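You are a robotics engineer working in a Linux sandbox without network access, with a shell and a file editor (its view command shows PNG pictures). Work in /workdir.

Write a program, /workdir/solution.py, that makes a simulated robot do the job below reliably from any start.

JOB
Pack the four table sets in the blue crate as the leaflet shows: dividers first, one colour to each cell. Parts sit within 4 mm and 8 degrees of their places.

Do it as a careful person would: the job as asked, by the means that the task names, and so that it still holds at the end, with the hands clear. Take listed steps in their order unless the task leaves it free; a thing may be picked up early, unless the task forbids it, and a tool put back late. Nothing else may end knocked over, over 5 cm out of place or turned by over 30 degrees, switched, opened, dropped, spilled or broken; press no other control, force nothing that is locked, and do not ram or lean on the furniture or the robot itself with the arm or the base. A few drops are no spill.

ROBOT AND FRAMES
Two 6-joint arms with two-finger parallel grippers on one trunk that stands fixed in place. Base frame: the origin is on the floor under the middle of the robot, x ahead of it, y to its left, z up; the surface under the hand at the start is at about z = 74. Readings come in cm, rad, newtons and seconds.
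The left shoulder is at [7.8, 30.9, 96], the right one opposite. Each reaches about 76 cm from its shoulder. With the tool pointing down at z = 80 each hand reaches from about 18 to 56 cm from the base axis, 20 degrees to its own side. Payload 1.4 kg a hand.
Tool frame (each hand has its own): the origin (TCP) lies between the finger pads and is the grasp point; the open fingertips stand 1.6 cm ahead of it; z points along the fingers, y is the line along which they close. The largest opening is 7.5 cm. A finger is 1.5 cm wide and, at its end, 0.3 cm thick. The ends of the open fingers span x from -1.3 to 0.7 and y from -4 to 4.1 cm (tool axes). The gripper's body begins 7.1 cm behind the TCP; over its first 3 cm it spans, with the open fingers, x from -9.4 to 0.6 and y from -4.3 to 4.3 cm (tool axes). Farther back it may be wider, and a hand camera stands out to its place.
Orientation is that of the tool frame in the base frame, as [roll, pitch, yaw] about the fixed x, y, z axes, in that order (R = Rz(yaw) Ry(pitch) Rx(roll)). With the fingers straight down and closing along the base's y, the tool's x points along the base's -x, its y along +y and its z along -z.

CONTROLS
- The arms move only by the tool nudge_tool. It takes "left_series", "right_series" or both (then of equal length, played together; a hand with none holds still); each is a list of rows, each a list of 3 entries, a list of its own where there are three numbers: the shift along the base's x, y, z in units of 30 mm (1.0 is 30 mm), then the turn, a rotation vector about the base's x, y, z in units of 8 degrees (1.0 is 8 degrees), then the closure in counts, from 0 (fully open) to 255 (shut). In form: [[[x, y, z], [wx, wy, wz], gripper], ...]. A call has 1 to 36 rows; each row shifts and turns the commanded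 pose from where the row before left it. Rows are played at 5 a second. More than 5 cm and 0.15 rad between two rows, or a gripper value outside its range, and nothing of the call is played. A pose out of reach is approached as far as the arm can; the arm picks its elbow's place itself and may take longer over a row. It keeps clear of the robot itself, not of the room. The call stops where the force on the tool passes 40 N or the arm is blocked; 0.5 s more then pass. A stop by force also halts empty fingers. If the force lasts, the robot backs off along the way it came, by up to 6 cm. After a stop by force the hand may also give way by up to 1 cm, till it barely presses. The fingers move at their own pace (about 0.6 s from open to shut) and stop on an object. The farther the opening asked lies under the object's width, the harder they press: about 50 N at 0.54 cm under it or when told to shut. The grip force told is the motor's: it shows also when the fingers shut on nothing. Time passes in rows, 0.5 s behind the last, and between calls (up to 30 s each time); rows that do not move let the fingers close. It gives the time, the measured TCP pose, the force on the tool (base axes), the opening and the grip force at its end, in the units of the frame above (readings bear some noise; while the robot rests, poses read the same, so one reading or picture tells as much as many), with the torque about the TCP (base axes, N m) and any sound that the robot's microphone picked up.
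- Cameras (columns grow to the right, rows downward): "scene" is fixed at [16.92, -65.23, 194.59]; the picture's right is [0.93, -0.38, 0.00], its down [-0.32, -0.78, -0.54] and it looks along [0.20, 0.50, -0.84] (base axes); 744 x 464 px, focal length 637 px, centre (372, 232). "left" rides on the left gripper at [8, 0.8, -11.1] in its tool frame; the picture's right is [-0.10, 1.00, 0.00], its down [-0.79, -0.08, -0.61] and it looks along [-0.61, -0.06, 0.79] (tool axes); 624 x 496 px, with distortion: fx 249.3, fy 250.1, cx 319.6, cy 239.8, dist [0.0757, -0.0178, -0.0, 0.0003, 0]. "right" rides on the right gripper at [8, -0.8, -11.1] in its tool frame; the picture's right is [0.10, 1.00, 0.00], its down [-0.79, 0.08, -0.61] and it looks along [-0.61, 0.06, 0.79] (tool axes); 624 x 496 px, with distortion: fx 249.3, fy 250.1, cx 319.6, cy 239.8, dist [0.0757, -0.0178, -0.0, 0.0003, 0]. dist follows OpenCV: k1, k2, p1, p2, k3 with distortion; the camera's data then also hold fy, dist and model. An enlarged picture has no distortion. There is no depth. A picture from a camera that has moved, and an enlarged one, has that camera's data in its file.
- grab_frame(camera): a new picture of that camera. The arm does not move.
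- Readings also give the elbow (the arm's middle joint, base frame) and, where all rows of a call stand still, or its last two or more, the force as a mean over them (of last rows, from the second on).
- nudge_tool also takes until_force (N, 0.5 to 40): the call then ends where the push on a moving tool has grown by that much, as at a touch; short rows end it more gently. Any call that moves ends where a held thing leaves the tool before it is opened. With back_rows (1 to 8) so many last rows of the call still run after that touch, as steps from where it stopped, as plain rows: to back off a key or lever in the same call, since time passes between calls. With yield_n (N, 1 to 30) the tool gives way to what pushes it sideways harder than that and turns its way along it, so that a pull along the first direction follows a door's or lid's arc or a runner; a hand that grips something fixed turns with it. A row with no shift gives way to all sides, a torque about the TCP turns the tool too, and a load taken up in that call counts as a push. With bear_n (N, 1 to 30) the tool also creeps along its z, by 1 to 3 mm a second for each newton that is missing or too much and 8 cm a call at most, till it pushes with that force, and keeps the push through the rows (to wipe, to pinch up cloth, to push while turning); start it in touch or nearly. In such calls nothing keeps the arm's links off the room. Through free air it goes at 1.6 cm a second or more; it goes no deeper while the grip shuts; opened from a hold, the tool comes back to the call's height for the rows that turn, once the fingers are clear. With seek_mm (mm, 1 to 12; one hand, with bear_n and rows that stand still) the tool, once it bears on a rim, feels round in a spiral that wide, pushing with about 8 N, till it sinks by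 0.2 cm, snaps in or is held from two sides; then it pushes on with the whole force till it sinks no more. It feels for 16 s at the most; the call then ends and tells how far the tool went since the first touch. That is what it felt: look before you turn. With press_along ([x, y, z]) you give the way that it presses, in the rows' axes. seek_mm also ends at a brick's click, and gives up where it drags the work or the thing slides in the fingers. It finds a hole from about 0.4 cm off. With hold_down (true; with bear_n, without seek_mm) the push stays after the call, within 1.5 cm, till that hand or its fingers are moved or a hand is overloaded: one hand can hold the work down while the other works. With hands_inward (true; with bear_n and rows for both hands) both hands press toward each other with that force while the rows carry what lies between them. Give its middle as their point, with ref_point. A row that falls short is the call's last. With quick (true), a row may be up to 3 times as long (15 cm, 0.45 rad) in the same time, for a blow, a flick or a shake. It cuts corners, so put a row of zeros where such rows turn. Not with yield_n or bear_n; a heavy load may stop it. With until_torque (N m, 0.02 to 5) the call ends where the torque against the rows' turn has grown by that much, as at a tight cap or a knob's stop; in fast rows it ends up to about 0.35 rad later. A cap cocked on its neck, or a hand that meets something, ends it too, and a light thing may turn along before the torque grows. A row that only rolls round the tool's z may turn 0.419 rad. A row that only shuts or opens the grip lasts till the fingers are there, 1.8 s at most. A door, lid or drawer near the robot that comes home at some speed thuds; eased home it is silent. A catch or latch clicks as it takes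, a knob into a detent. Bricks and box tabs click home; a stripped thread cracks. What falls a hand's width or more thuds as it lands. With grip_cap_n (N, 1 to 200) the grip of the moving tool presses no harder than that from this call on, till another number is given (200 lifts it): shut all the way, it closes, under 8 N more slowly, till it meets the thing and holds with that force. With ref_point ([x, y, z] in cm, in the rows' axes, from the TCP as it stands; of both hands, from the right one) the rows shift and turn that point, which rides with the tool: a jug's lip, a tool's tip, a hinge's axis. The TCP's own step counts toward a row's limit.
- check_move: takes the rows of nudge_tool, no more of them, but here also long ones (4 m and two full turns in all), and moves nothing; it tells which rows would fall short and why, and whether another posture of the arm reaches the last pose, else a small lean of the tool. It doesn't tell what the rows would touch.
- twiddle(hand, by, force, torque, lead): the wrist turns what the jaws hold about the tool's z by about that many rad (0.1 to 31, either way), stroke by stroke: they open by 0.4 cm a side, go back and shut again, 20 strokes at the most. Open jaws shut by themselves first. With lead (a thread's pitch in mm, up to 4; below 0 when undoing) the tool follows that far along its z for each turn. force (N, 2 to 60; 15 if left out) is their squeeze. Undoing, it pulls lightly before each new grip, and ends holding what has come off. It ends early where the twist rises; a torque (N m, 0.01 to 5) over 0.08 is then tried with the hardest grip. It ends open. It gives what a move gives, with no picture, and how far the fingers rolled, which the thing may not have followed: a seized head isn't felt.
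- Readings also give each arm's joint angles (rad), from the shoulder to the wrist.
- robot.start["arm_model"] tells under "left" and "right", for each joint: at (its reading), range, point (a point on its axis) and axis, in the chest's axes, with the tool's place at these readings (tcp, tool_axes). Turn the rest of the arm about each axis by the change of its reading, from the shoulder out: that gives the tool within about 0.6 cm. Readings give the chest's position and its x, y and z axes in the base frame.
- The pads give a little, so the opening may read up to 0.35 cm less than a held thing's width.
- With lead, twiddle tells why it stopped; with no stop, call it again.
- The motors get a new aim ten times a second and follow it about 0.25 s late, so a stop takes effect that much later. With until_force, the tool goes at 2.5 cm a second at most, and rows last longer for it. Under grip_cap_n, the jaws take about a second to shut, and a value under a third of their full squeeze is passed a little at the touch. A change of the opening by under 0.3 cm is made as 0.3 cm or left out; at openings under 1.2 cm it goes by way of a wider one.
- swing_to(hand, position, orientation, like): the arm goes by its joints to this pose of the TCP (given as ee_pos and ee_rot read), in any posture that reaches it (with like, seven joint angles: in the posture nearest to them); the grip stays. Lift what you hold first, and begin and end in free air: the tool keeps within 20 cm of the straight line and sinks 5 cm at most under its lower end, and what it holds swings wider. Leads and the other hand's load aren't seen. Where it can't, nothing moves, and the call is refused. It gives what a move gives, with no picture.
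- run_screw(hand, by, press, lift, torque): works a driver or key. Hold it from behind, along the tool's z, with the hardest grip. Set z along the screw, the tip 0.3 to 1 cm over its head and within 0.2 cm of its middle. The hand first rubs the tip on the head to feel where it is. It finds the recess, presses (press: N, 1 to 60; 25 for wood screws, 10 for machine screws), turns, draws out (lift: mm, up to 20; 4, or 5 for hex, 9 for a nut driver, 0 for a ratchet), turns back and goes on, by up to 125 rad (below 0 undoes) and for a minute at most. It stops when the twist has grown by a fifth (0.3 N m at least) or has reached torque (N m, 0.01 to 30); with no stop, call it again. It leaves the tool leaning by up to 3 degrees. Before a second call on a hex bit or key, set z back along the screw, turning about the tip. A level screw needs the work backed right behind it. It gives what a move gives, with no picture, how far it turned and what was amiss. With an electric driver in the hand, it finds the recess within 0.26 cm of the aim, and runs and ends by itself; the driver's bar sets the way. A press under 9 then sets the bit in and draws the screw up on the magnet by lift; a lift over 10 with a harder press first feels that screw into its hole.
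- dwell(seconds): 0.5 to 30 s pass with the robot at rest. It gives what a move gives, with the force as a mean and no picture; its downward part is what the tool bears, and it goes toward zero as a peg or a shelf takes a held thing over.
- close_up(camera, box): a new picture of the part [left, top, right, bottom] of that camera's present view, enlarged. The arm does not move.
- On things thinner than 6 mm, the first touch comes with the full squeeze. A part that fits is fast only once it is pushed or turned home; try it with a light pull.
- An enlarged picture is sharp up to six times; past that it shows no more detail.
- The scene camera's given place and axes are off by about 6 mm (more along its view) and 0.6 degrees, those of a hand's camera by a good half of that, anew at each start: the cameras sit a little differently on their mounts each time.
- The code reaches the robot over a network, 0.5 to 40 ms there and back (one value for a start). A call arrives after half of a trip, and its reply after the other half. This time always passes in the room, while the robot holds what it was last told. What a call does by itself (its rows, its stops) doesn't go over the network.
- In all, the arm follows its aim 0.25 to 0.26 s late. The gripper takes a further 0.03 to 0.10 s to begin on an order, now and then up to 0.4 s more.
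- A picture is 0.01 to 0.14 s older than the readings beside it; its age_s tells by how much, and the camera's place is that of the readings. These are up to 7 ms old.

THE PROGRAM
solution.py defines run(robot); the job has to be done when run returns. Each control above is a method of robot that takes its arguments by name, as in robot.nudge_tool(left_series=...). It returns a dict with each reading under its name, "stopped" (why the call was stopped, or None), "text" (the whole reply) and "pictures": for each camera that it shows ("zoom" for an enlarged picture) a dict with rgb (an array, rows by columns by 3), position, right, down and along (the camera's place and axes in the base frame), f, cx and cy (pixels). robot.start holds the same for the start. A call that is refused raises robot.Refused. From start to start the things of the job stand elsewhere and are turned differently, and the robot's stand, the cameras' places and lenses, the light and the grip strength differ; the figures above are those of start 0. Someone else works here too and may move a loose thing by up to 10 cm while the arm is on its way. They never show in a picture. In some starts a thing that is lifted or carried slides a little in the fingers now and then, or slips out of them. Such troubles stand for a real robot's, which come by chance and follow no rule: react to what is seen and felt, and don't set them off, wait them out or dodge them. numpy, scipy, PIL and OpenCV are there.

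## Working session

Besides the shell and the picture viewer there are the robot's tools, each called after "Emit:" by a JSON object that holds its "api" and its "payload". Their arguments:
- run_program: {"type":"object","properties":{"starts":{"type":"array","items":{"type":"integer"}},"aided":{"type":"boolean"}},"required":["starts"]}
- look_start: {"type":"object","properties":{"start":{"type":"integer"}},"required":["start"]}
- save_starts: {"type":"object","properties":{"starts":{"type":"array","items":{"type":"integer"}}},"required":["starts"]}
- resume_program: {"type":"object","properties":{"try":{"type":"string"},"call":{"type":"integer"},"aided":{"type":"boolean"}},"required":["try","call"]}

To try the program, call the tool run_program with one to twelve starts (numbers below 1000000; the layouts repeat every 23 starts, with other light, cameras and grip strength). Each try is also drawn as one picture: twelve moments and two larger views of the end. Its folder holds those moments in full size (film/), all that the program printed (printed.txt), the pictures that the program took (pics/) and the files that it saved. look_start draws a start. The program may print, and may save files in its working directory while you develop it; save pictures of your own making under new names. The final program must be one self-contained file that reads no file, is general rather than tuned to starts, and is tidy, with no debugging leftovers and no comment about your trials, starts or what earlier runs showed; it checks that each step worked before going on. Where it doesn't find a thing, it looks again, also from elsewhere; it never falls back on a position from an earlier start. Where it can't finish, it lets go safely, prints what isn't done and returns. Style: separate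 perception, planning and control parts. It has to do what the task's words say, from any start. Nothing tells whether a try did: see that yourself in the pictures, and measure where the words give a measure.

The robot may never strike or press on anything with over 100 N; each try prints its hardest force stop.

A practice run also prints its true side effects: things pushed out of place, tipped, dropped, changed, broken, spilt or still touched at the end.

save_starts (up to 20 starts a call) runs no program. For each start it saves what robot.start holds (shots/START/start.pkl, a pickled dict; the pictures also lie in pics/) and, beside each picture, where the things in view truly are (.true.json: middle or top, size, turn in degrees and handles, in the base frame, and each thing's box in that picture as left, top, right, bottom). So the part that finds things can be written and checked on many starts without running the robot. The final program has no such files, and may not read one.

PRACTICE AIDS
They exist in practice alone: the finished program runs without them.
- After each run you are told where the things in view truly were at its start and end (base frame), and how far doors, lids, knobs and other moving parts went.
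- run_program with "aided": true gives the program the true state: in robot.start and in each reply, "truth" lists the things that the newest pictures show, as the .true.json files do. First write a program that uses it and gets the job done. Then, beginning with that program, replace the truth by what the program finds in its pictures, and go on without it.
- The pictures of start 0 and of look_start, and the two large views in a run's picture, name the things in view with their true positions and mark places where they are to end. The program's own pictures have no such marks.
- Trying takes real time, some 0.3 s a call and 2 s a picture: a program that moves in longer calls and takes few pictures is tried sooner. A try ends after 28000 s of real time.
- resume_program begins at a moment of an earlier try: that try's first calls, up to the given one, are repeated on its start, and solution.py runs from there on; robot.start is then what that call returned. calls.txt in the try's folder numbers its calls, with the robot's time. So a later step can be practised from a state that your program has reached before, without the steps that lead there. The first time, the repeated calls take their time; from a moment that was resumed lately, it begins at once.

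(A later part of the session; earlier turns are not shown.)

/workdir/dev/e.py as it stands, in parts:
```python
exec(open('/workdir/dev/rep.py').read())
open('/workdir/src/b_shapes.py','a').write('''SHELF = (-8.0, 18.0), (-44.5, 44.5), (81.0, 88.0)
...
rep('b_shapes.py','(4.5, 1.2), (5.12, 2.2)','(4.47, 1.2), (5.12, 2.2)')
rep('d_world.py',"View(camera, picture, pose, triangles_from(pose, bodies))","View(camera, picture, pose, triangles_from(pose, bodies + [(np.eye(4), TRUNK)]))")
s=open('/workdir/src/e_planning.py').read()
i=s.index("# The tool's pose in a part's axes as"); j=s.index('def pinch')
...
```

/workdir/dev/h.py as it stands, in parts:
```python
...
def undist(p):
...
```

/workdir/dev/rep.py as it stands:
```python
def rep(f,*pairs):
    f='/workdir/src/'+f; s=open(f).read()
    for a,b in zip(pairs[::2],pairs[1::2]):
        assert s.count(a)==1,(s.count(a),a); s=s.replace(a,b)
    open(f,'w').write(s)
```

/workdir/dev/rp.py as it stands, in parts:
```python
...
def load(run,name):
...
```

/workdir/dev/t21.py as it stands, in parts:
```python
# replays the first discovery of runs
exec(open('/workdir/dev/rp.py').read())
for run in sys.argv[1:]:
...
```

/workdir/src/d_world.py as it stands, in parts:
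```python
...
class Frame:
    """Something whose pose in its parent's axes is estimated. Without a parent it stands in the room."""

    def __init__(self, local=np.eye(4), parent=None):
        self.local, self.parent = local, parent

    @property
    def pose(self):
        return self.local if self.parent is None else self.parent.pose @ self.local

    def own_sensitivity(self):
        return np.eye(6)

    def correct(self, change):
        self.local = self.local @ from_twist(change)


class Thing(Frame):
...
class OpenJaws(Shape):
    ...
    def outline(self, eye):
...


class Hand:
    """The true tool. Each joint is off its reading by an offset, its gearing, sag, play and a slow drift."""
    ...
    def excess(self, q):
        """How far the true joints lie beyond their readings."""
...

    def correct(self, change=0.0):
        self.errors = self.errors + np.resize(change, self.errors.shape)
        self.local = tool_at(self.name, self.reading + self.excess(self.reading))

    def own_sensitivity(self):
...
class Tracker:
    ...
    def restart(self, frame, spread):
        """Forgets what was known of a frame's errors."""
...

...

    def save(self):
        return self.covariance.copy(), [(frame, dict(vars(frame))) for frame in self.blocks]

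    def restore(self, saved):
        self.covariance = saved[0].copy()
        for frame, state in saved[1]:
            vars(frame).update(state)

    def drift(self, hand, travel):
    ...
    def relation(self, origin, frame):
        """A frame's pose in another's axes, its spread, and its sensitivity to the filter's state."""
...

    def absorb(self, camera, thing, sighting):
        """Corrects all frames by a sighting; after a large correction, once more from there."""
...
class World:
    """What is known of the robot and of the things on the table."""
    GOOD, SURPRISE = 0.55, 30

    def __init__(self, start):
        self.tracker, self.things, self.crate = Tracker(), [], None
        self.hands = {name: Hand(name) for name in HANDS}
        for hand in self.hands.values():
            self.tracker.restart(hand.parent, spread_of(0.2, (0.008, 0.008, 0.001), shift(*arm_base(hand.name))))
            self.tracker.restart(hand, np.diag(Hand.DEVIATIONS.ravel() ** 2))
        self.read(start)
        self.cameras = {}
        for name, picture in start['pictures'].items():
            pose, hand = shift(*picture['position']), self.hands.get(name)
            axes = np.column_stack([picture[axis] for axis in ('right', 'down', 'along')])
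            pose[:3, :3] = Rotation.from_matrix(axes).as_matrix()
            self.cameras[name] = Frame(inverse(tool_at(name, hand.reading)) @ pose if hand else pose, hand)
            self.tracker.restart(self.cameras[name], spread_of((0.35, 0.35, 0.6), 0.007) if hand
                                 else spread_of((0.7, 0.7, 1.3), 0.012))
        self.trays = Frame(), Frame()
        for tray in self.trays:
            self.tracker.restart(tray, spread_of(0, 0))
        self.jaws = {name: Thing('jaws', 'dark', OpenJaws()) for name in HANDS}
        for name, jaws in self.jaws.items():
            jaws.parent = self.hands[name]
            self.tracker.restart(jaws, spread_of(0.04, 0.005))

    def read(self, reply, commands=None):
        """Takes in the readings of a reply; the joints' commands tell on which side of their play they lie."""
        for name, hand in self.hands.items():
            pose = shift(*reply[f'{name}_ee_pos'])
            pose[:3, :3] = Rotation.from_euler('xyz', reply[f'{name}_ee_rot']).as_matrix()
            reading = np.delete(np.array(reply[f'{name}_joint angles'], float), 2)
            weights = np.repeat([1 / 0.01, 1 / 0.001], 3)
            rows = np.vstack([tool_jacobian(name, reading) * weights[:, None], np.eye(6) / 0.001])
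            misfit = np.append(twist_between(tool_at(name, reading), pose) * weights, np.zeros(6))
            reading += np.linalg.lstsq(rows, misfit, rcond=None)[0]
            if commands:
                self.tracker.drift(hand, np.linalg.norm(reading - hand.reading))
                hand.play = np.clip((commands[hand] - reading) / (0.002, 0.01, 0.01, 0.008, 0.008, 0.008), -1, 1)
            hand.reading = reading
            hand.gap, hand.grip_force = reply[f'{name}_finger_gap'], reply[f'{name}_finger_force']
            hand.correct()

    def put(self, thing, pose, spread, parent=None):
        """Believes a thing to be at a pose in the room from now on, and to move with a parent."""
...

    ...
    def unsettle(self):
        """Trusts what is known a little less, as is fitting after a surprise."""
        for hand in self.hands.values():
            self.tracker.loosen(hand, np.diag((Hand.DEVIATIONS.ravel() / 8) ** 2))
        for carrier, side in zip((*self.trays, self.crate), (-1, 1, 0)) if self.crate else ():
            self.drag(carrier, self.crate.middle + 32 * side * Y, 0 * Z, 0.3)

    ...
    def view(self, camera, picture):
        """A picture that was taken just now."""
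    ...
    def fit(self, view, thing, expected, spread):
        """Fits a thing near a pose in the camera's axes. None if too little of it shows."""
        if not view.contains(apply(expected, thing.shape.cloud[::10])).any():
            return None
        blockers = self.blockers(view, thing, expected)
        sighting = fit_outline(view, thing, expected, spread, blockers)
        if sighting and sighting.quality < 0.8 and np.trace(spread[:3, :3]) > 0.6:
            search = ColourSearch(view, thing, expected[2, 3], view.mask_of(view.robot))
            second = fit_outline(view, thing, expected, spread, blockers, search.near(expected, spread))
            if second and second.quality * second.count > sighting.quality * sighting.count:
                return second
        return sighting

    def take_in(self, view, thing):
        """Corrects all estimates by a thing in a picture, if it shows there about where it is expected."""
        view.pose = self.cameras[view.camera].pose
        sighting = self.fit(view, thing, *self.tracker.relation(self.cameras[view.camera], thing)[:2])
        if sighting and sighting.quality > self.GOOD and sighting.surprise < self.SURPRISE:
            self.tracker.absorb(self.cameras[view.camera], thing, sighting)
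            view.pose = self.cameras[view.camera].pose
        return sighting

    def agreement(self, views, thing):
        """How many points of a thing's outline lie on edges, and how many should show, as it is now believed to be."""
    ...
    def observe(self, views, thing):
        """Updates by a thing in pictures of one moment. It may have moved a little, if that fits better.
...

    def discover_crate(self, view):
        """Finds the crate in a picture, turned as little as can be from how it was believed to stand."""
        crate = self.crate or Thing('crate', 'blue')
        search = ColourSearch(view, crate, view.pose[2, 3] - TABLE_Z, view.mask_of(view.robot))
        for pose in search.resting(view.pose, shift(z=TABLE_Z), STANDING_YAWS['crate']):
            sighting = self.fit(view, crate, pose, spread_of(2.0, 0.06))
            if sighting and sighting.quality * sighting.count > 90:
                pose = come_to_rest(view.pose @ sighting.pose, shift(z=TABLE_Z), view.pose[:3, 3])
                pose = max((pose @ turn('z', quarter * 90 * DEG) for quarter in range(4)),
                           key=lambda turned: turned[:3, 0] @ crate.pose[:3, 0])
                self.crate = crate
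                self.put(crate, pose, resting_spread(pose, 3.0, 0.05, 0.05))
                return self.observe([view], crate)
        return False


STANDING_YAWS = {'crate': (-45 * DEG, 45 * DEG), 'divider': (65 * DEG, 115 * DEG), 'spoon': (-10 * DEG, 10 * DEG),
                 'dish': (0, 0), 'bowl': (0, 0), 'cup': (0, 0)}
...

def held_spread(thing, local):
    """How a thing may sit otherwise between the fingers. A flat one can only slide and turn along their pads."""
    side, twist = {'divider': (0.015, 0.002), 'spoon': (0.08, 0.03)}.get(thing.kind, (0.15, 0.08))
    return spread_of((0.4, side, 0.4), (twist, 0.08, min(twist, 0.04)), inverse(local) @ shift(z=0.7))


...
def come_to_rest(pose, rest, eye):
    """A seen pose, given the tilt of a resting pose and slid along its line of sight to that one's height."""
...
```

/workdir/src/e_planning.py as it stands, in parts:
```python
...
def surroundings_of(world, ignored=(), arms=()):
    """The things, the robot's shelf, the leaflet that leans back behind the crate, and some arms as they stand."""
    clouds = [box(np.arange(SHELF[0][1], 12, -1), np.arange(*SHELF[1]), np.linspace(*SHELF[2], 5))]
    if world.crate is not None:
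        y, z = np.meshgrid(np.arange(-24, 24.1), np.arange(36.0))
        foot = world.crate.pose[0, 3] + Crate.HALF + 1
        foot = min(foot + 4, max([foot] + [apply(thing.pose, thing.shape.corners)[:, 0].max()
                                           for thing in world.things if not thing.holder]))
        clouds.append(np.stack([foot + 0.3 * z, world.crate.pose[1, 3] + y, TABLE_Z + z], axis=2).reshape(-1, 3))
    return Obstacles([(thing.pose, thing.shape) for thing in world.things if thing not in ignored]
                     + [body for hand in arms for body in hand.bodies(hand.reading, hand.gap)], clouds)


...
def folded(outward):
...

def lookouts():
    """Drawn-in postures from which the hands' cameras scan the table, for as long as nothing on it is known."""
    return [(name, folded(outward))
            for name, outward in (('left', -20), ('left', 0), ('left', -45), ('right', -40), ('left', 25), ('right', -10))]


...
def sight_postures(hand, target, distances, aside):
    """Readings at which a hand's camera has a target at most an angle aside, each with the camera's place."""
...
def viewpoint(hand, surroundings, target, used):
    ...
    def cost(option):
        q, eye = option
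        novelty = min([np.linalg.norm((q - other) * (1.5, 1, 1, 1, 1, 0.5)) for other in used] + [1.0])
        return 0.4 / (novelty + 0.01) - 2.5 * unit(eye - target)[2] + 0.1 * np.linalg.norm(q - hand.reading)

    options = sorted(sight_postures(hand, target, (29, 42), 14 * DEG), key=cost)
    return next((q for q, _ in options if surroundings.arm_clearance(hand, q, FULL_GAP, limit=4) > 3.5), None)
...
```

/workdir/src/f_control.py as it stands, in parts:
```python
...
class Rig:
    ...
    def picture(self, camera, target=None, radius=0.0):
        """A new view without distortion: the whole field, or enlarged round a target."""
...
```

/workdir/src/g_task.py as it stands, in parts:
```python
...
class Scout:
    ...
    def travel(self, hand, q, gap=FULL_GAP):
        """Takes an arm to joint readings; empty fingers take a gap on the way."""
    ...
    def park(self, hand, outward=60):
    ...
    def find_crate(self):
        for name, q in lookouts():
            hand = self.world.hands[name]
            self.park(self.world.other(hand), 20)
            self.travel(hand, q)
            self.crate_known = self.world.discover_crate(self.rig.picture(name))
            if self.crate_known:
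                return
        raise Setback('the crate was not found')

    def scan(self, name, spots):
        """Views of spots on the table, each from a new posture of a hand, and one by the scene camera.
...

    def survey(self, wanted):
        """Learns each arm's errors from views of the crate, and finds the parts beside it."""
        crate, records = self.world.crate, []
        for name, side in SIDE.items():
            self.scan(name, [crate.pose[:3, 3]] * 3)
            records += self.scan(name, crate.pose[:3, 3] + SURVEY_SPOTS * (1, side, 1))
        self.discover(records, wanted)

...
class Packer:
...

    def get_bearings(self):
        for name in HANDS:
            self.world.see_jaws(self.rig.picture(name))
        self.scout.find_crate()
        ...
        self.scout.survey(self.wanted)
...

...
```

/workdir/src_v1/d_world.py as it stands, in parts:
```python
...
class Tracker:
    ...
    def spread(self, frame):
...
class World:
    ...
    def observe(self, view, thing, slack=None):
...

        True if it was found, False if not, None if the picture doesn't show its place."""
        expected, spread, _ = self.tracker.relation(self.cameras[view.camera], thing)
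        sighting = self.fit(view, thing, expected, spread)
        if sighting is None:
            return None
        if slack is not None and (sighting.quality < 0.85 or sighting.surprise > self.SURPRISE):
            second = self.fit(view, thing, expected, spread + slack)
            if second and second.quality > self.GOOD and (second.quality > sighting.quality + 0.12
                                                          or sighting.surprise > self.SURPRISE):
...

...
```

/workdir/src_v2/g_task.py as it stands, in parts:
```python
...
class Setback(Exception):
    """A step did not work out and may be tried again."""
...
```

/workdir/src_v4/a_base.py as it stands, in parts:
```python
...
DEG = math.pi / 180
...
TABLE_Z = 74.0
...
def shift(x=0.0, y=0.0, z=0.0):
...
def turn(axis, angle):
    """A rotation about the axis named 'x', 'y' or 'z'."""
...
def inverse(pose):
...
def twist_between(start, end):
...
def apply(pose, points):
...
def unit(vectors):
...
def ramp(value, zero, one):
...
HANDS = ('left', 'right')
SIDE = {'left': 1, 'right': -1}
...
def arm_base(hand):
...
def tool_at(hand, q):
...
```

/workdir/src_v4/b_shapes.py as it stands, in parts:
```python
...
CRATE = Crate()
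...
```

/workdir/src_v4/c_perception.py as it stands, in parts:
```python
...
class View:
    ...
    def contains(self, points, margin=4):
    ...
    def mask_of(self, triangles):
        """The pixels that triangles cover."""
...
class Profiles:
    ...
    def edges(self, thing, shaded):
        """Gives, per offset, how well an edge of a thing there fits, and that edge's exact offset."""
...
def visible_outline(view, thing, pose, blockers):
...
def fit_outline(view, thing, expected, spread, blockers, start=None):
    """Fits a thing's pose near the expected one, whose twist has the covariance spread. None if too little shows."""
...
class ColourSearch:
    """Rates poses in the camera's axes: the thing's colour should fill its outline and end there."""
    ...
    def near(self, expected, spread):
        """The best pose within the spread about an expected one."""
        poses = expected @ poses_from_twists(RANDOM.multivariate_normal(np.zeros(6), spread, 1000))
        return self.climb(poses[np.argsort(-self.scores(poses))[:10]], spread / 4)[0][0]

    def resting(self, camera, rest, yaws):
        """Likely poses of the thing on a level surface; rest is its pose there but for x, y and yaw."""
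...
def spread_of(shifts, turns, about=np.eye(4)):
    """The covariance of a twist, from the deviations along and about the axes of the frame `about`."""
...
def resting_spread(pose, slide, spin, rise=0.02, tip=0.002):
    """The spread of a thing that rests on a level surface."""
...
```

```bash
cd /workdir && cat src/b_shapes.py; grep -nE "^def |^[A-Z_]+ =|^[A-Z_, ]+ =" src/a_base.py
```

```text
# ------------------------------------------------------------------------------------------------------
# Shapes. The origin of a thing is the middle of its foot, with z up.
# ------------------------------------------------------------------------------------------------------

BEAD_RADIUS = 0.15

# Points on visible edges, each with the outward normal of the plane through the edge and the eye, and with whether
# the thing goes on beyond it, in shade.
Outline = namedtuple('Outline', 'points normals shaded')


def joined(outlines):
    return Outline(*(np.concatenate(column) for column in zip(*outlines)))


def box(x, y, z):
    return np.array(list(itertools.product(x, y, z)), float)


def circle(count):
    angles = np.arange(count) * 2 * math.pi / count
    return np.stack([np.cos(angles), np.sin(angles), np.zeros(count)], axis=1)


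def behind(points, triangles, slack):
    """Which points lie more than slack behind a triangle, as seen from the origin."""
    first, second, third = triangles.transpose(1, 0, 2)
    duals = np.stack([np.cross(second, third), np.cross(third, first), np.cross(first, second)])
    volumes = (duals[0] * first).sum(axis=1)
    weights = (duals / np.where(abs(volumes) < 1e-9, np.inf, volumes)[:, None]) @ points.T
    distances = np.linalg.norm(points, axis=1)
    return ((weights > 0).all(axis=0) & (weights.sum(axis=0) * (distances - slack) > distances)).any(axis=0)


class Solid:
    """A convex body."""

    def __init__(self, points):
        hull = ConvexHull(points)
        self.corners = points[hull.vertices]
        self.low, self.high = points.min(axis=0), points.max(axis=0)
        self.planes = np.unique(hull.equations.round(5), axis=0)
        self.triangles = points[hull.simplices]
        normals = hull.equations[:, :3]
        self.creases = [(points[np.delete(hull.simplices[face], k)], normals[[face, other]])
                        for (face, k), other in np.ndenumerate(hull.neighbors)
                        if face < other and normals[face] @ normals[other] < 0.9999]

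    def crease_points(self, spacing):
        """Points along the edges, with the edge's direction and the normals of its two faces."""
        for (start, end), faces in self.creases:
            count = math.ceil(np.linalg.norm(end - start) / spacing)
            for i in range(count):
                yield start + (end - start) * (i + 0.5) / count, unit(end - start), faces

    def distance(self, points, limit):
        """The distance to the nearest point, up to a limit; negative if a point is inside."""
        near = points[((points > self.low - limit) & (points < self.high + limit)).all(axis=1)]
        return (near @ self.planes[:, :3].T + self.planes[:, 3]).max(axis=1).min(initial=limit)


class Shape:
    """A union of convex bodies. Faces that are seen more obliquely than by the angle gloss only mirror the room."""

    def __init__(self, pieces, bulky=False, gloss=0.0, ridged=False):
        self.solids, self.gloss = [Solid(piece) for piece in pieces], gloss
        self.corners = np.concatenate([solid.corners for solid in self.solids])
        self.triangles = np.concatenate([solid.triangles for solid in self.solids])
        creases = [entry for solid in self.solids for entry in solid.crease_points(0.45)]
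        self.edge_points, self.edge_directions, self.edge_faces = (np.array(column) for column in zip(*creases))
        self.ridges = ridged & (abs(self.edge_directions[:, 2]) > 0.999) & (abs(self.edge_faces.prod(axis=1)).sum(axis=1) < 0.01)
        points = np.concatenate([self.corners, self.surface_points(400) if bulky else self.edge_points])
        self.cloud = points[np.unique((points / 0.3).round(), axis=0, return_index=True)[1]]
        self.middle = (self.corners.min(axis=0) + self.corners.max(axis=0)) / 2
        self.radius = np.linalg.norm(self.corners - self.middle, axis=1).max()

    def outline(self, eye):
        rays = self.edge_points - eye
        facing = np.einsum('nfi,ni->nf', self.edge_faces, unit(rays))
        rim = (facing.min(axis=1) < -self.gloss) & (facing.max(axis=1) > -self.gloss)
        rim |= self.ridges & (facing.max(axis=1) < -0.3)
        rim &= abs((unit(rays) * self.edge_directions).sum(axis=1)) < 0.97
        normals = unit(np.cross(self.edge_directions[rim], rays[rim]))
        normals *= np.sign((normals * self.edge_faces[rim].sum(axis=1)).sum(axis=1))[:, None]
        free = ~behind(rays[rim] + 0.05 * normals, self.triangles - eye, -1e3) | (facing[rim].max(axis=1) < 0)
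        return Outline(self.edge_points[rim][free], normals[free], np.full(free.sum(), False))

    def surface_points(self, count):
        """Points spread evenly over the surface."""
        random = np.random.default_rng(0)
        sides = self.triangles[:, 1:] - self.triangles[:, :1]
        areas = np.cumsum(np.linalg.norm(np.cross(sides[:, 0], sides[:, 1]), axis=1))
        chosen = self.triangles[np.searchsorted(areas, (np.arange(count) + 0.5) / count * areas[-1])]
        return np.einsum('nk,nki->ni', random.dirichlet([2, 2, 2], count), chosen)


class Vessel(Shape):
    """A dish, bowl or cup: a turned wall, given as (radius, height) pairs, under a beaded rim."""

    def __init__(self, wall, rim):
        self.wall = np.array(wall, float)
        self.rim_radius, self.rim_z = rim
        profile = wall[:-1] + [(self.rim_radius + BEAD_RADIUS, self.rim_z + BEAD_RADIUS / 2)]
        super().__init__([np.concatenate([radius * circle(28) + z * Z for radius, z in profile])])

    def rim_points(self, count):
        return self.rim_radius * circle(count) + self.rim_z * Z

    def outline(self, eye):
        """The bead's middle line. From below, the wall hides its far side."""
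        points, side = self.rim_points(72), np.sign(eye[2] - self.rim_z)
        normals = side * unit(np.cross(points - eye, np.cross(Z, points)))
        free = np.full(72, True) if side > 0 else ~behind(points - eye, self.triangles - eye, 1.0)
        return Outline(points[free], normals[free], np.full(free.sum(), False))


class Crate(Shape):
    """The crate, with a slot in the middle of each wall and a pocket in each corner."""
    HALF, HEIGHT, FLOOR, CELL, POCKET, POCKET_TOP = 13.1, 4.6, 0.4, 6.475, 11.05, 3.4

    def __init__(self):
        wall = box((self.HALF - 0.3, self.HALF), (-self.HALF, self.HALF), (0, self.HEIGHT))
        slot = box((12.0, 12.8), (-0.5, 0.5), (0, self.HEIGHT))
        pocket = apply(shift(self.POCKET, self.POCKET) @ turn('z', 45 * DEG),
                       box((-0.6, 0.6), (-0.95, 0.95), (0, self.POCKET_TOP)))
        floor = box((-self.HALF, self.HALF), (-self.HALF, self.HALF), (0, self.FLOOR))
        super().__init__([floor] + [apply(turn('z', quarter * 90 * DEG), piece)
                                    for quarter in range(4) for piece in (wall, slot, pocket)])

    def outline(self, eye):
        """The outer side of the walls' rounded tops."""
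        rounding, sides = 0.12, []
        for outward in circle(4):
            along = np.cross(Z, outward)
            points = ((self.HALF - rounding) * outward + (self.HEIGHT - rounding) * Z
                      + np.linspace(-12.5, 12.5, 44)[:, None] * along)
            normals = unit(np.cross(points - eye, along))
            if eye @ outward > self.HALF + 0.06 * eye[2]:
                sides.append(Outline(points + rounding * (0.87 * outward + 0.5 * Z), normals, np.full(44, True)))
            else:
                sides.append(Outline(points + rounding * normals, normals, np.full(44, False)))
        return joined(sides)


def divider_shape(bridge):
    """A strip along x; bridge is the range of heights that its notch leaves standing."""
    sides = (-0.15, 0.15)
    return Shape([box((-12.7, -0.21), sides, (0, 4.2)), box((0.21, 12.7), sides, (0, 4.2)),
                  box((-0.21, 0.21), sides, bridge)], gloss=0.12)


def spoon_shape():
    """A spoon that stands on its handle, with its hollow toward -x."""
    ring = np.roll(circle(20), 1, axis=1)
    head = np.concatenate([ring * (0, width, length) + (depth, 0, 10.2)
                           for depth, width, length in ((-0.2, 1.9, 2.4), (0.0, 1.9, 2.4), (0.9, 1.1, 1.3))])
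    neck = np.concatenate([box((-0.2, 0.2), (-0.55, 0.55), (7.0,)), box((-0.2, 0.2), (-0.78, 0.78), (8.0,))])
    return Shape([box((-0.2, 0.2), (-0.55, 0.55), (0, 7.0)), neck, head], ridged=True)


CRATE = Crate()
DIVIDERS = {'yellow': divider_shape((0, 2.1)), 'red': divider_shape((2.1, 4.2))}
SHAPES = {'crate': CRATE, 'spoon': spoon_shape(),
          'dish': Vessel([(3.0, 0), (4.47, 1.2), (5.12, 2.2)], (5.05, 2.25)),
          'bowl': Vessel([(2.1, 0), (3.4, 1.2), (4.05, 2.4), (4.42, 4.5)], (4.365, 4.65)),
          'cup': Vessel([(1.55, 0), (2.3, 0.9), (2.6, 1.8), (2.8, 5.4)], (2.75, 5.65))}

# A finger's sections from its tip back: z, the x of its slanted side, and the y of its inner and outer face.
FINGER_SECTIONS = ((1.51, -0.58, 0.03, 0.26), (0.0, -1.91, 0.03, 0.54), (-1.2, -2.97, 0.1, 0.77),
                   (-2.65, -4.3, 0.19, 1.38), (-4.35, -6.8, 0.27, 2.09), (-5.1, -9.4, 0.3, 2.4),
                   (-6.1, -9.4, 0.3, 2.45))
FINGER_FRONT, FULL_GAP = 0.49, 7.5


def finger_shape(sign, sections, margin=0.0):
    """The finger on one side of the tool's y, with the jaws shut."""
    slices = [box((back - margin, FINGER_FRONT + margin), (sign * (inner - margin), sign * (outer + margin)),
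                  (z + margin,)) for z, back, inner, outer in sections]
    return Shape([np.concatenate(pair) for pair in zip(slices, slices[1:])])


FINGERS = {sign: finger_shape(sign, FINGER_SECTIONS) for sign in (-1, 1)}
FINGER_COVERS = {sign: finger_shape(sign, FINGER_SECTIONS, 0.15) for sign in (-1, 1)}
PALM = Shape([box((-9.6, 0.8), (-4.5, 4.5), (-8.8, -6.1)), box((-7.4, -1.4), (-3, 3), (-19.5, -8.8))], bulky=True)
HAND_CAMERA = {hand: Shape([box((7.2, 10.6), (0.9 * side - 1.4, 0.9 * side + 1.4), (-13.9, -10.5)),
                            box((-1.4, 7.2), (-0.5 * side, 1.3 * side), (-14.5, -11.7))])
               for hand, side in SIDE.items()}
ARM_LINKS = [Shape([np.concatenate(parts)], bulky=True) for parts in (
    [box((-4.5, 4.5), (-5, 5), (-4, UPPER_ARM + 4.5))],
    [box((-4, 5), (-4.5, 4.5), (-4, 9.5)), box((28,), (-3.5, 3.5), (2.5, 9.5))],
    [box((-3,), (-3.5, 3.5), (-3, 5)), box((4, 11), (-3.5, 3.5), (-3.5, 10))])]
SHELF = (-8.0, 18.0), (-44.5, 44.5), (81.0, 88.0)
TRUNK = Shape([box(*SHELF), np.concatenate([3.3 * circle(8) + (-4, 0, z) for z in (88, 145)]),
               box((-8, 3), (-10, 10), (143, 153))])
29:DEG = math.pi / 180
30:X, Y, Z = np.eye(3)
31:TABLE_Z = 74.0
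32:TRAY_Z = TABLE_Z + 0.4
35:def shift(x=0.0, y=0.0, z=0.0):
41:def turn(axis, angle):
51:def inverse(pose):
58:def from_twist(twist):
64:def rotation_vector(matrix):
72:def twist_between(start, end):
77:def apply(pose, points):
81:def moved(pose, vector):
86:def unit(vectors):
90:def ramp(value, zero, one):
94:def tilt_of(pose):
102:HANDS = ('left', 'right')
103:SIDE = {'left': 1, 'right': -1}
104:JOINT_LOW = np.array([-2.48, -1.43, 0.36, -1.43, 0.14, -1.95])
105:JOINT_HIGH = np.array([2.91, 1.95, 2.95, 1.43, 3.0, 1.95])
106:SHOULDER_OFFSET, UPPER_ARM, FOREARM, WRIST_LINK = 2.0, 26.4, (24.5, 0.0, 6.0), 7.4
107:WRIST_TO_TOOL = turn('y', math.pi / 2) @ shift(4.4, 0, 16.63)
108:TOOL_TO_WRIST = inverse(WRIST_TO_TOOL)
111:def arm_base(hand):
115:def link_frames(hand, q):
125:def tool_at(hand, q):
129:def joints_for(hand, tool):
150:def joint_room(q):
155:def gravity_torques(hand, q):
170:def tool_jacobian(hand, q):
```

```bash
cd /workdir && cp -r src src_v5 && cat > dev/t24.py <<'E'
# crate acquisition test with perturbed arm errors
exec(open('/workdir/dev/rp.py').read())
import copy
rng=np.random.default_rng(0)
cases=[]
cache='/workdir/dev/t24.pkl'
if not os.path.exists(cache):
    for run in sorted(glob.glob('/workdir/runs/02[0-3]*')):
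        run=run.split('/')[-1]
        ws=sorted(glob.glob(f'/workdir/runs/{run}/w*.pkl')); 
        W,_,_=load(run,ws[min(len(ws)-1,150)][-8:-4]); seen=Counter()
        for f in ws[:30]:
            w,V,_=load(run,f[-8:-4]); v=V[0]; c=v.camera
            if seen[c]>=2 or c=='scene': continue
            h=w.hands[c]; h.errors=W.hands[c].errors; h.parent.local=W.hands[c].parent.local; h.correct(); w.cameras[c].local=W.cameras[c].local
            w.crate.local=W.crate.local; v.pose=w.cameras[c].pose; w.things=[w.crate]
            s=w.fit(v,w.crate,inverse(v.pose)@w.crate.pose,spread_of(0.4,0.02))
            if s and s.quality>.85 and s.count>100: seen[c]+=1; cases.append((run,f[-8:-4],h.errors,w.cameras[c].local,w.crate.local,s.pose))
    pickle.dump(cases,open(cache,'wb'))
cases=pickle.load(open(cache,'rb'))
res=Counter(); t0=time.time()
for run,n,err,mount,cl,true in cases:
    w,V,_=load(run,n); v=V[0]; c=v.camera; h=w.hands[c]; line=''
    for mode in 'dddttt':
        w.things=[w.crate]
        w.tracker.restart(h,np.diag(Hand.DEVIATIONS.ravel()**2)); h.errors=err.copy(); h.errors[0]+=rng.normal(0,1,6)*(0.03,0.02,0.03,0.05,0.04,0.04); h.correct(); w.cameras[c].local=mount; v.pose=w.cameras[c].pose
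        w.put(w.crate,cl,resting_spread(cl,0.7,0.02))
        ok=w.discover_crate(v) if mode=='d' else w.observe([v],w.crate)
        got=inverse(w.cameras[c].pose)@w.crate.pose
        good=np.linalg.norm(twist_between(true,got)*[1,1,1,13,13,13])<0.8
        r='+' if ok and good else 'X' if ok else '-'; res[mode+r]+=1; line+=r
    if line!='++++++': print(run,n,c,line,end=' | ')
print(); print(sorted(res.items()),time.time()-t0)
E
python3 dev/t24.py
```

```text
020_start16 w037 right X+++++ | 020_start3 w007 left ---+++ | 020_start3 w029 right ++-+++ | 021_start50 w009 left ++-+++ | 021_start50 w059 right ---+++ | 021_start54 w010 left -+++++ | 021_start54 w029 right +--+++ | 021_start54 w031 right ---+++ | 022_start56 w010 left +--+++ | 022_start56 w028 right ---+++ | 022_start56 w030 right ---+++ | 022_start66 w007 left +++X++ | 022_start66 w062 right ---XXX | 022_start73 w007 left +++X++ | 022_start73 w047 right ---+XX | 022_start83 w012 left ++-+++ | 022_start83 w030 right ++-+++ | 022_start83 w032 right ++-+++ | 023_start106 w012 left --++++ | 023_start106 w029 right ---+++ | 023_start106 w031 right --+-++ | 023_start47 w007 left -+++++ | 023_start47 w040 right ----XX | 023_start62 w007 left ++-+++ | 023_start62 w010 left +-++++ | 023_start62 w048 right ---+++ | 023_start96 w007 left ++XX++ | 023_start96 w040 right ---XXX | 023_start96 w055 right ---+++ | 
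[('d+', 83), ('d-', 53), ('dX', 2), ('t+', 123), ('t-', 2), ('tX', 13)] 33.620564222335815
```

```bash
cd /workdir && python3 - <<'E'
exec(open('/workdir/dev/rep.py').read())
rep('d_world.py','''        if sighting and sighting.quality < 0.8 and np.trace(spread[:3, :3]) > 0.6:
            search = ColourSearch(view, thing, expected[2, 3], view.mask_of(view.robot))
            second = fit_outline(view, thing, expected, spread, blockers, search.near(expected, spread))
            if second and second.quality * second.count > sighting.quality * sighting.count:
                return second
        return sighting
''','''        if sighting and sighting.quality < self.SURE and is_wide(spread):
            search = ColourSearch(view, thing, expected[2, 3], view.mask_of(view.robot))
            for start in search.near(expected, spread)[:6 if thing.kind == 'crate' else 1]:
                other = fit_outline(view, thing, expected, spread, blockers, start)
                if other and other.quality * other.count > sighting.quality * sighting.count:
                    sighting = other
        return sighting
''','''        sighting = self.fit(view, thing, *self.tracker.relation(self.cameras[view.camera], thing)[:2])
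        if sighting and sighting.quality > self.GOOD and sighting.surprise < self.SURPRISE:
            self.tracker.absorb(self.cameras[view.camera], thing, sighting)
            view.pose = self.cameras[view.camera].pose
        return sighting
''','''        expected, spread, _ = self.tracker.relation(self.cameras[view.camera], thing)
        sighting = self.fit(view, thing, expected, spread)
        needed = self.SURE if thing is self.crate and is_wide(spread / 3) else self.GOOD
        if sighting and sighting.quality > needed and sighting.surprise < self.SURPRISE:
            self.tracker.absorb(self.cameras[view.camera], thing, sighting)
            view.pose = self.cameras[view.camera].pose
''','''    GOOD, SURPRISE = 0.55, 30
''','''    GOOD, SURE, SURPRISE = 0.55, 0.82, 30
''','''def held_spread(thing, local):''','''def is_wide(spread):
    """Whether a pose is so doubtful that an outline may settle on the wrong edges."""
    return np.trace(spread[:3, :3]) > 0.6


def held_spread(thing, local):''','''        for pose in search.resting(view.pose, shift(z=TABLE_Z), STANDING_YAWS['crate']):
            sighting = self.fit(view, crate, pose, spread_of(2.0, 0.06))
            if sighting and sighting.quality * sighting.count > 90:
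                pose = come_to_rest(view.pose @ sighting.pose, shift(z=TABLE_Z), view.pose[:3, 3])
                pose = max((pose @ turn('z', quarter * 90 * DEG) for quarter in range(4)),
                           key=lambda turned: turned[:3, 0] @ crate.pose[:3, 0])
                self.crate = crate
                self.put(crate, pose, resting_spread(pose, 3.0, 0.05, 0.05))
                return self.observe([view], crate)
        return False
''','''        for pose in search.resting(view.pose, shift(z=TABLE_Z), STANDING_YAWS['crate']):
            pose = max((pose @ turn('z', quarter * 90 * DEG) for quarter in range(4)),
                       key=lambda turned: (view.pose @ turned)[:3, 0] @ crate.pose[:3, 0])
            sighting = self.fit(view, crate, pose, spread_of(3.0, 0.1))
            if sighting and sighting.quality > self.SURE and sighting.count > 100:
                self.crate, pose = crate, come_to_rest(view.pose @ sighting.pose, shift(z=TABLE_Z), view.pose[:3, 3])
                self.put(crate, pose, resting_spread(pose, 5.0, 0.1, 0.05))
                self.tracker.absorb(self.cameras[view.camera], crate, sighting)
                return True
        return False
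''')
rep('c_perception.py','''        """The best pose within the spread about an expected one."""''','''        """Likely poses within the spread about an expected one, the best first."""''',
'''spread / 4)[0][0]''','''spread / 4)[0]''')
E
grep -n "take_in" src/*.py; python3 dev/t24.py
```

```text
src/d_world.py:318:    def take_in(self, view, thing):
src/d_world.py:356:                self.take_in(view, thing)
src/g_task.py:45:                world.take_in(view, thing)
020_start16 w037 right X+++++ | 020_start3 w007 left -+-+++ | 020_start3 w029 right ++-+++ | 021_start50 w009 left ++-+++ | 021_start50 w059 right ---+X+ | 021_start54 w029 right +--+++ | 021_start54 w031 right ---+++ | 022_start56 w007 left X--+++ | 022_start56 w010 left X-XXX+ | 022_start56 w028 right +--+++ | 022_start56 w030 right ---+++ | 022_start66 w007 left +X++++ | 022_start66 w062 right ---XXX | 022_start73 w007 left -X+X++ | 022_start73 w010 left --++++ | 022_start73 w047 right ---XXX | 022_start83 w009 left --X+++ | 022_start83 w030 right ++-+++ | 023_start106 w009 left XX++++ | 023_start106 w012 left +-X+++ | 023_start106 w029 right XXX+++ | 023_start106 w031 right -+X+++ | 023_start47 w007 left -+++++ | 023_start47 w040 right ---+-X | 023_start62 w010 left +-++++ | 023_start62 w048 right ---+++ | 023_start96 w007 left +X++X+ | 023_start96 w010 left ---+++ | 023_start96 w040 right ---XXX | 023_start96 w055 right ---+++ | 
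[('d+', 72), ('d-', 51), ('dX', 15), ('t+', 122), ('t-', 1), ('tX', 15)] 51.3510046005249
```

```bash
cd /workdir && python3 - <<'E'
s=open('dev/t24.py').read()
s=s.replace("res[mode+r]+=1; line+=r","res[mode+r]+=1; line+=r\n        if r=='X' and len(sys.argv)>1: print(run,n,mode,(twist_between(true,got)*[1,1,1,57,57,57]).round(1),'%d/%d'%w.agreement([v],w.crate))")
s=s.replace("if line!='++++++': print","if line!='++++++' and len(sys.argv)==1: print")
open('dev/t24.py','w').write(s)
E
python3 dev/t24.py v
```

```text
020_start16 w037 d [ -1.3   3.5   2.1 -16.4   3.   20. ] 0/137
021_start50 w059 t [-1.5  4.7 -0.  -1.5 -1.8  5.8] 95/104
022_start56 w007 d [ 1.4 -2.3 -1.5  3.1 -2.7  1.9] 142/172
022_start56 w010 d [-0.2 -0.1  0.  -1.1 -5.6 -0.3] 104/104
022_start56 w010 d [-0.1 -0.2  0.3 -1.2 -5.3 -0.3] 77/103
022_start56 w010 t [-0.1 -0.1  0.1 -1.  -4.1 -0.3] 102/103
022_start56 w010 t [-0.1 -0.1  0.1 -1.  -3.9 -0.4] 103/104
022_start66 w007 d [-1.1  0.1  0.2  1.1 -2.6  1.4] 121/146
022_start66 w062 t [ 0.1 -1.2  0.1  0.  -0.3 -0.1] 126/146
022_start66 w062 t [ 0.1 -1.1  0.1  0.1 -0.2 -0.1] 125/145
022_start66 w062 t [ 0.1 -1.2  0.1  0.  -0.2 -0.1] 126/146
022_start73 w007 d [-0.5 -0.2  0.5  0.1  1.1  0.1] 143/159
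022_start73 w007 t [-0.6 -0.2  0.5  0.2  1.2  0.2] 143/159
022_start73 w047 t [ 0.1 -1.2  0.2  0.1 -0.1 -0.1] 139/146
022_start73 w047 t [ 0.1 -1.2  0.2  0.2 -0.1 -0.1] 138/146
022_start73 w047 t [ 0.1 -1.   0.1  0.2 -0.1 -0.1] 138/146
022_start83 w009 d [ 0.5 -0.9 -0.6  1.2 -1.3  0.8] 152/169
023_start106 w009 d [-1.5  0.5  0.7  1.5 -1.8  1. ] 158/172
023_start106 w009 d [ 0.5 -0.9 -0.5  1.3 -1.3  0.8] 152/171
023_start106 w012 d [ 0.1 -0.7 -0.4  1.7 -0.9  0.7] 129/155
023_start106 w029 d [ 1.9  3.2 -2.4  1.7  0.9  1.3] 94/111
023_start106 w029 d [ 0.2  1.2 -0.5 -2.2 -1.  -1.5] 90/105
023_start106 w029 d [ 0.7  0.7 -0.8  2.4  1.2  1.7] 96/105
023_start106 w031 d [ 1.4  1.2 -1.6  4.8  2.9  3.7] 103/112
023_start47 w040 t [ 0.  -1.2  0.1  0.1 -0.2 -0.1] 126/144
023_start96 w007 d [ 0.6  0.2 -0.6 -0.2 -1.2 -0.2] 140/156
023_start96 w007 t [ 0.6  0.2 -0.6 -0.2 -1.2 -0.2] 139/156
023_start96 w040 t [ 0.1 -1.4  0.2  0.1 -0.2 -0.1] 124/137
023_start96 w040 t [ 0.1 -1.4  0.2  0.1 -0.2 -0.1] 125/137
023_start96 w040 t [ 0.1 -1.4  0.2  0.1 -0.2 -0.1] 124/137

[('d+', 72), ('d-', 51), ('dX', 15), ('t+', 122), ('t-', 1), ('tX', 15)] 51.39352321624756
```

```bash
cd /workdir && python3 - <<'E'
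exec(open('/workdir/dev/rep.py').read())
rep('d_world.py','''            sighting = self.fit(view, crate, pose, spread_of(3.0, 0.1))
            if sighting and sighting.quality > self.SURE and sighting.count > 100:
                self.crate, pose = crate, come_to_rest(view.pose @ sighting.pose, shift(z=TABLE_Z), view.pose[:3, 3])
                self.put(crate, pose, resting_spread(pose, 5.0, 0.1, 0.05))
                self.tracker.absorb(self.cameras[view.camera], crate, sighting)
                return True
''','''            sighting = self.fit(view, crate, pose, spread_of(2.5, 0.1 if view.camera in HANDS else (0.02, 0.02, 0.05)))
            if sighting and sighting.quality > self.SURE and sighting.count > 110:
                self.crate, pose = crate, come_to_rest(view.pose @ sighting.pose, shift(z=TABLE_Z), view.pose[:3, 3])
                self.put(crate, pose, resting_spread(pose, 5.0, 0.1, 0.05))
                self.tracker.absorb(self.cameras[view.camera], crate, sighting)
                return self.observe([view], crate)
''')
E
cat > /tmp/a.py <<'E'
exec(open('/workdir/dev/h.py').read())
for s in range(40):
    st=pickle.load(open(f'/workdir/shots/{s}/start.pkl','rb')); w=World(st)
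    T=json.load(open(glob.glob(f'/workdir/shots/{s}/pics/*scene.true.json')[0])); T=T.get('things') if isinstance(T,dict) else T
    c=[x for x in T if x['name']=='blue crate']
    v=w.view('scene',undist(st['pictures']['scene'])); ok=w.discover_crate(v)
    if not c: print(s,ok,'nocrate',end=' | '); continue
    P=shift(*c[0]['centre'][:2],74); t=Thing('crate','blue'); e=inverse(v.pose)@P
    print(s,ok,len(visible_outline(v,t,e,v.robot).points),v.contains(apply(e,CRATE.outline(inverse(e)[:3,3]).points)).sum(),*(((w.crate.pose-P)[:2,3].round(1),'%d/%d'%w.agreement([v],w.crate)) if ok else ()),end=' | ')
E
python3 /tmp/a.py
```

```text
0 False 104 176 | 1 False 107 176 | 2 False 61 176 | 3 False 67 176 | 4 True 176 176 [ 1.  -1.1] 175/176 | 5 False 84 176 | 6 False 87 176 | 7 False 81 176 | 8 False 1 176 | 9 False 74 176 | 10 False 21 176 | 11 True 176 176 [ 0.3 -1. ] 175/176 | 12 False 39 176 | 13 False 74 176 | 14 True 176 176 [-0.4  1.5] 174/176 | 15 False 82 176 | 16 False 80 176 | 17 True 148 176 [ 0.6 -2.4] 155/159 | 18 False 48 176 | 19 True 170 176 [-0.6 -1.5] 153/174 | 20 False 105 176 | 21 True 176 176 [ 0.7 -0.5] 175/176 | 22 True 141 176 [4.8 3.7] 121/142 | 23 False 89 176 | 24 True 176 176 [ 1.9 -0. ] 151/176 | 25 False 64 176 | 26 False 80 176 | 27 False 79 176 | 28 False 103 176 | 29 False 101 176 | 30 False 101 176 | 31 True 176 176 [-0.4  1.4] 173/176 | 32 False 18 176 | 33 True 123 176 [3.5 0.6] 118/132 | 34 True 123 176 [2.3 3.2] 119/124 | 35 False 56 176 | 36 False 19 176 | 37 True 176 176 [ 1.1 -1.3] 174/176 | 38 False 79 176 | 39 False 165 176 | 
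```

```bash
cd /workdir && python3 - <<'E'
exec(open('/workdir/dev/rep.py').read())
rep('d_world.py','''        self.tracker, self.things, self.crate = Tracker(), [], None
        self.hands = {name: Hand(name) for name in HANDS}
        for hand in self.hands.values():
            self.tracker.restart(hand.parent, spread_of(0.2, (0.008, 0.008, 0.001), shift(*arm_base(hand.name))))
            self.tracker.restart(hand, np.diag(Hand.DEVIATIONS.ravel() ** 2))
        self.read(start)
''','''        self.tracker, self.things, self.crate = Tracker(), [], Thing('crate', 'blue')
        self.hands = {name: Hand(name) for name in HANDS}
        for hand in self.hands.values():
            self.tracker.restart(hand.parent, spread_of(0.2, (0.008, 0.008, 0.001), shift(*arm_base(hand.name))))
            self.tracker.restart(hand, np.diag(Hand.DEVIATIONS.ravel() ** 2))
        self.read(start)
''','''        for tray in self.trays:
            self.tracker.restart(tray, spread_of(0, 0))
''','''        for carrier in (*self.trays, self.crate):
            self.tracker.restart(carrier, spread_of(0, 0))
''','''            self.tracker.restart(jaws, spread_of(0.04, 0.005))
''','''            self.tracker.restart(jaws, spread_of(0.04, 0.005))
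        self.blank = self.tracker.save()

    def forget(self):
        """Forgets all that pictures have told."""
        self.things = []
        self.tracker.restore(self.blank)
''','''    def save(self):
        return self.covariance.copy(), [(frame, dict(vars(frame))) for frame in self.blocks]

    def restore(self, saved):
        self.covariance = saved[0].copy()
        for frame, state in saved[1]:
            vars(frame).update(state)
''','''    def save(self):
        return self.covariance.copy(), dict(self.blocks), [frame.estimate for frame in self.blocks]

    def restore(self, saved):
        self.covariance, self.blocks = saved[0].copy(), dict(saved[1])
        for frame, estimate in zip(self.blocks, saved[2]):
            frame.assume(estimate)
''','''    def own_sensitivity(self):
        return np.eye(6)
''','''    @property
    def estimate(self):
        return self.local

    def assume(self, estimate):
        self.local = estimate

    def own_sensitivity(self):
        return np.eye(6)
''','''    def correct(self, change=0.0):
        self.errors = self.errors + np.resize(change, self.errors.shape)
        self.local = tool_at(self.name, self.reading + self.excess(self.reading))
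''','''    @property
    def estimate(self):
        return self.errors

    def assume(self, estimate):
        self.errors = estimate
        self.local = tool_at(self.name, self.reading + self.excess(self.reading))

    def correct(self, change):
        self.assume(self.errors + change.reshape(self.errors.shape))
''','''            hand.correct()
''','''            hand.assume(hand.errors)
''','''(-1, 1, 0)) if self.crate else ():''','''(-1, 1, 0)):''',
'''    def discover_crate(self, view):
        """Finds the crate in a picture, turned as little as can be from how it was believed to stand."""
        crate = self.crate or Thing('crate', 'blue')
        search = ColourSearch(view, crate, view.pose[2, 3] - TABLE_Z, view.mask_of(view.robot))
        for pose in search.resting(view.pose, shift(z=TABLE_Z), STANDING_YAWS['crate']):
            pose = max((pose @ turn('z', quarter * 90 * DEG) for quarter in range(4)),
                       key=lambda turned: (view.pose @ turned)[:3, 0] @ crate.pose[:3, 0])
            sighting = self.fit(view, crate, pose, spread_of(2.5, 0.1 if view.camera in HANDS else (0.02, 0.02, 0.05)))
            if sighting and sighting.quality > self.SURE and sighting.count > 110:
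                self.crate, pose = crate, come_to_rest(view.pose @ sighting.pose, shift(z=TABLE_Z), view.pose[:3, 3])
                self.put(crate, pose, resting_spread(pose, 5.0, 0.1, 0.05))
                self.tracker.absorb(self.cameras[view.camera], crate, sighting)
                return self.observe([view], crate)
        return False
''','''    def crate_candidates(self, view):
        """Poses in the room at which a picture may show the crate, turned as little as can be from how it stood."""
        search = ColourSearch(view, self.crate, view.pose[2, 3] - TABLE_Z, view.mask_of(view.robot))
        return [max((view.pose @ pose @ turn('z', quarter * 90 * DEG) for quarter in range(4)),
                    key=lambda turned: turned[:3, 0] @ self.crate.pose[:3, 0])
                for pose in search.resting(view.pose, shift(z=TABLE_Z), STANDING_YAWS['crate'])]

    def discover_crate(self, view):
        """Finds the crate in a picture that shows most of it. True if that worked."""
        tip = 0.1 if view.camera in HANDS else 0.02
        for pose in self.crate_candidates(view):
            sighting = self.fit(view, self.crate, inverse(view.pose) @ pose, spread_of(2.5, (tip, tip, 0.07)))
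            if sighting and sighting.quality > self.SURE and sighting.count > 125:
                pose = come_to_rest(view.pose @ sighting.pose, shift(z=TABLE_Z), view.pose[:3, 3])
                self.put(self.crate, pose, resting_spread(pose, 5.0, 0.1, 0.05))
                self.tracker.absorb(self.cameras[view.camera], self.crate, sighting)
                return self.observe([view], self.crate)
        return False
''')
rep('e_planning.py','''    if world.crate is not None:''','''    if world.crate in world.things:''',
'''def lookouts():
    """Drawn-in postures from which the hands' cameras scan the table, for as long as nothing on it is known."""
    return [(name, folded(outward))
            for name, outward in (('left', -20), ('left', 0), ('left', -45), ('right', -40), ('left', 25), ('right', -10))]
''','''# The cameras that scan the table while nothing on it is known, with how far the left and the right arm turn outward.
LOOKOUTS = (('scene', 60, 60), ('scene', 10, 85), ('scene', 85, 10), ('left', -20, 20), ('left', 0, 20),
            ('left', -45, 20), ('right', 25, -40), ('left', 25, 20), ('right', 20, -10))
''','''        return 0.4 / (novelty + 0.01) - 2.5 * unit(eye - target)[2] + 0.1 * np.linalg.norm(q - hand.reading)

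    options = sorted(sight_postures(hand, target, (29, 42), 14 * DEG), key=cost)''','''        return (0.4 / (novelty + 0.01) - 2.5 * unit(eye - target)[2] + ramp(np.linalg.norm(eye - target), 42, 58)
                + 0.1 * np.linalg.norm(q - hand.reading))

    options = sorted(sight_postures(hand, target, (29, 58), 14 * DEG), key=cost)''')
rep('g_task.py','''        for name, q in lookouts():
            hand = self.world.hands[name]
            self.park(self.world.other(hand), 20)
            self.travel(hand, q)
            self.crate_known = self.world.discover_crate(self.rig.picture(name))
            if self.crate_known:
                return
''','''        for camera, *turns in LOOKOUTS:
            for outward, name in sorted(zip(turns, HANDS), reverse=True):
                self.park(self.world.hands[name], outward)
            self.crate_known = any(self.world.discover_crate(self.rig.picture(camera, pose[:3, 3], 22))
                                   for pose in self.world.crate_candidates(self.rig.picture(camera))[:2])
            if self.crate_known:
                return
''','''    def survey(self, wanted):
        """Learns each arm's errors from views of the crate, and finds the parts beside it."""
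        crate, records = self.world.crate, []
        for name, side in SIDE.items():
            self.scan(name, [crate.pose[:3, 3]] * 3)
''','''    def calibrate(self, name):
        """Learns an arm's errors from views of the crate."""
        crate = self.world.crate
        self.scan(name, [crate.pose[:3, 3]] * 3)
        matched, shown = self.world.agreement([self.rig.picture(name)], crate)
        if matched < 0.75 * max(shown, 50):
            raise Setback(f'the {name} camera does not show the crate where it should be')

    def survey(self, wanted):
        """Calibrates the arms and finds the parts beside the crate."""
        crate, records = self.world.crate, []
        for name, side in SIDE.items():
            self.calibrate(name)
''','''    def get_bearings(self):
''','''    def get_bearings(self):
        self.world.forget()
''')
E
grep -n "\.correct()" dev/*.py src/*.py | head; sh dev/build.sh
```

```text
dev/t16.py:10:            w0,V0,f0,_=redo(run,m); h=f0.parent; h.reading=EV[ng-1][6]; h.correct()
dev/t24.py:15:            h=w.hands[c]; h.errors=W.hands[c].errors; h.parent.local=W.hands[c].parent.local; h.correct(); w.cameras[c].local=W.cameras[c].local
dev/t24.py:26:        w.tracker.restart(h,np.diag(Hand.DEVIATIONS.ravel()**2)); h.errors=err.copy(); h.errors[0]+=rng.normal(0,1,6)*(0.03,0.02,0.03,0.05,0.04,0.04); h.correct(); w.cameras[c].local=mount; v.pose=w.cameras[c].pose
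dev/t4.py:15:            H=w.hands[h]; H.play=np.clip((joints_for(h,P(*cmd[h]))-H.reading)/[.002,.01,.01,.008,.008,.008],-1,1); H.correct()
dev/t5.py:20:                H=w.hands[h]; H.play=np.clip((joints_for(h,P(*cmd[h]))-H.reading)/[.002,.01,.01,.008,.008,.008],-1,1); H.correct()
dev/t5.py:23:            H=w.hands[h]; q=joints_for(h,P(pic['position'],Rotation.from_matrix(np.c_[pic['right'],pic['down'],pic['along']]).as_matrix())@inverse(M0[h])); H.reading=q; H.correct()
2339 solution.py
```

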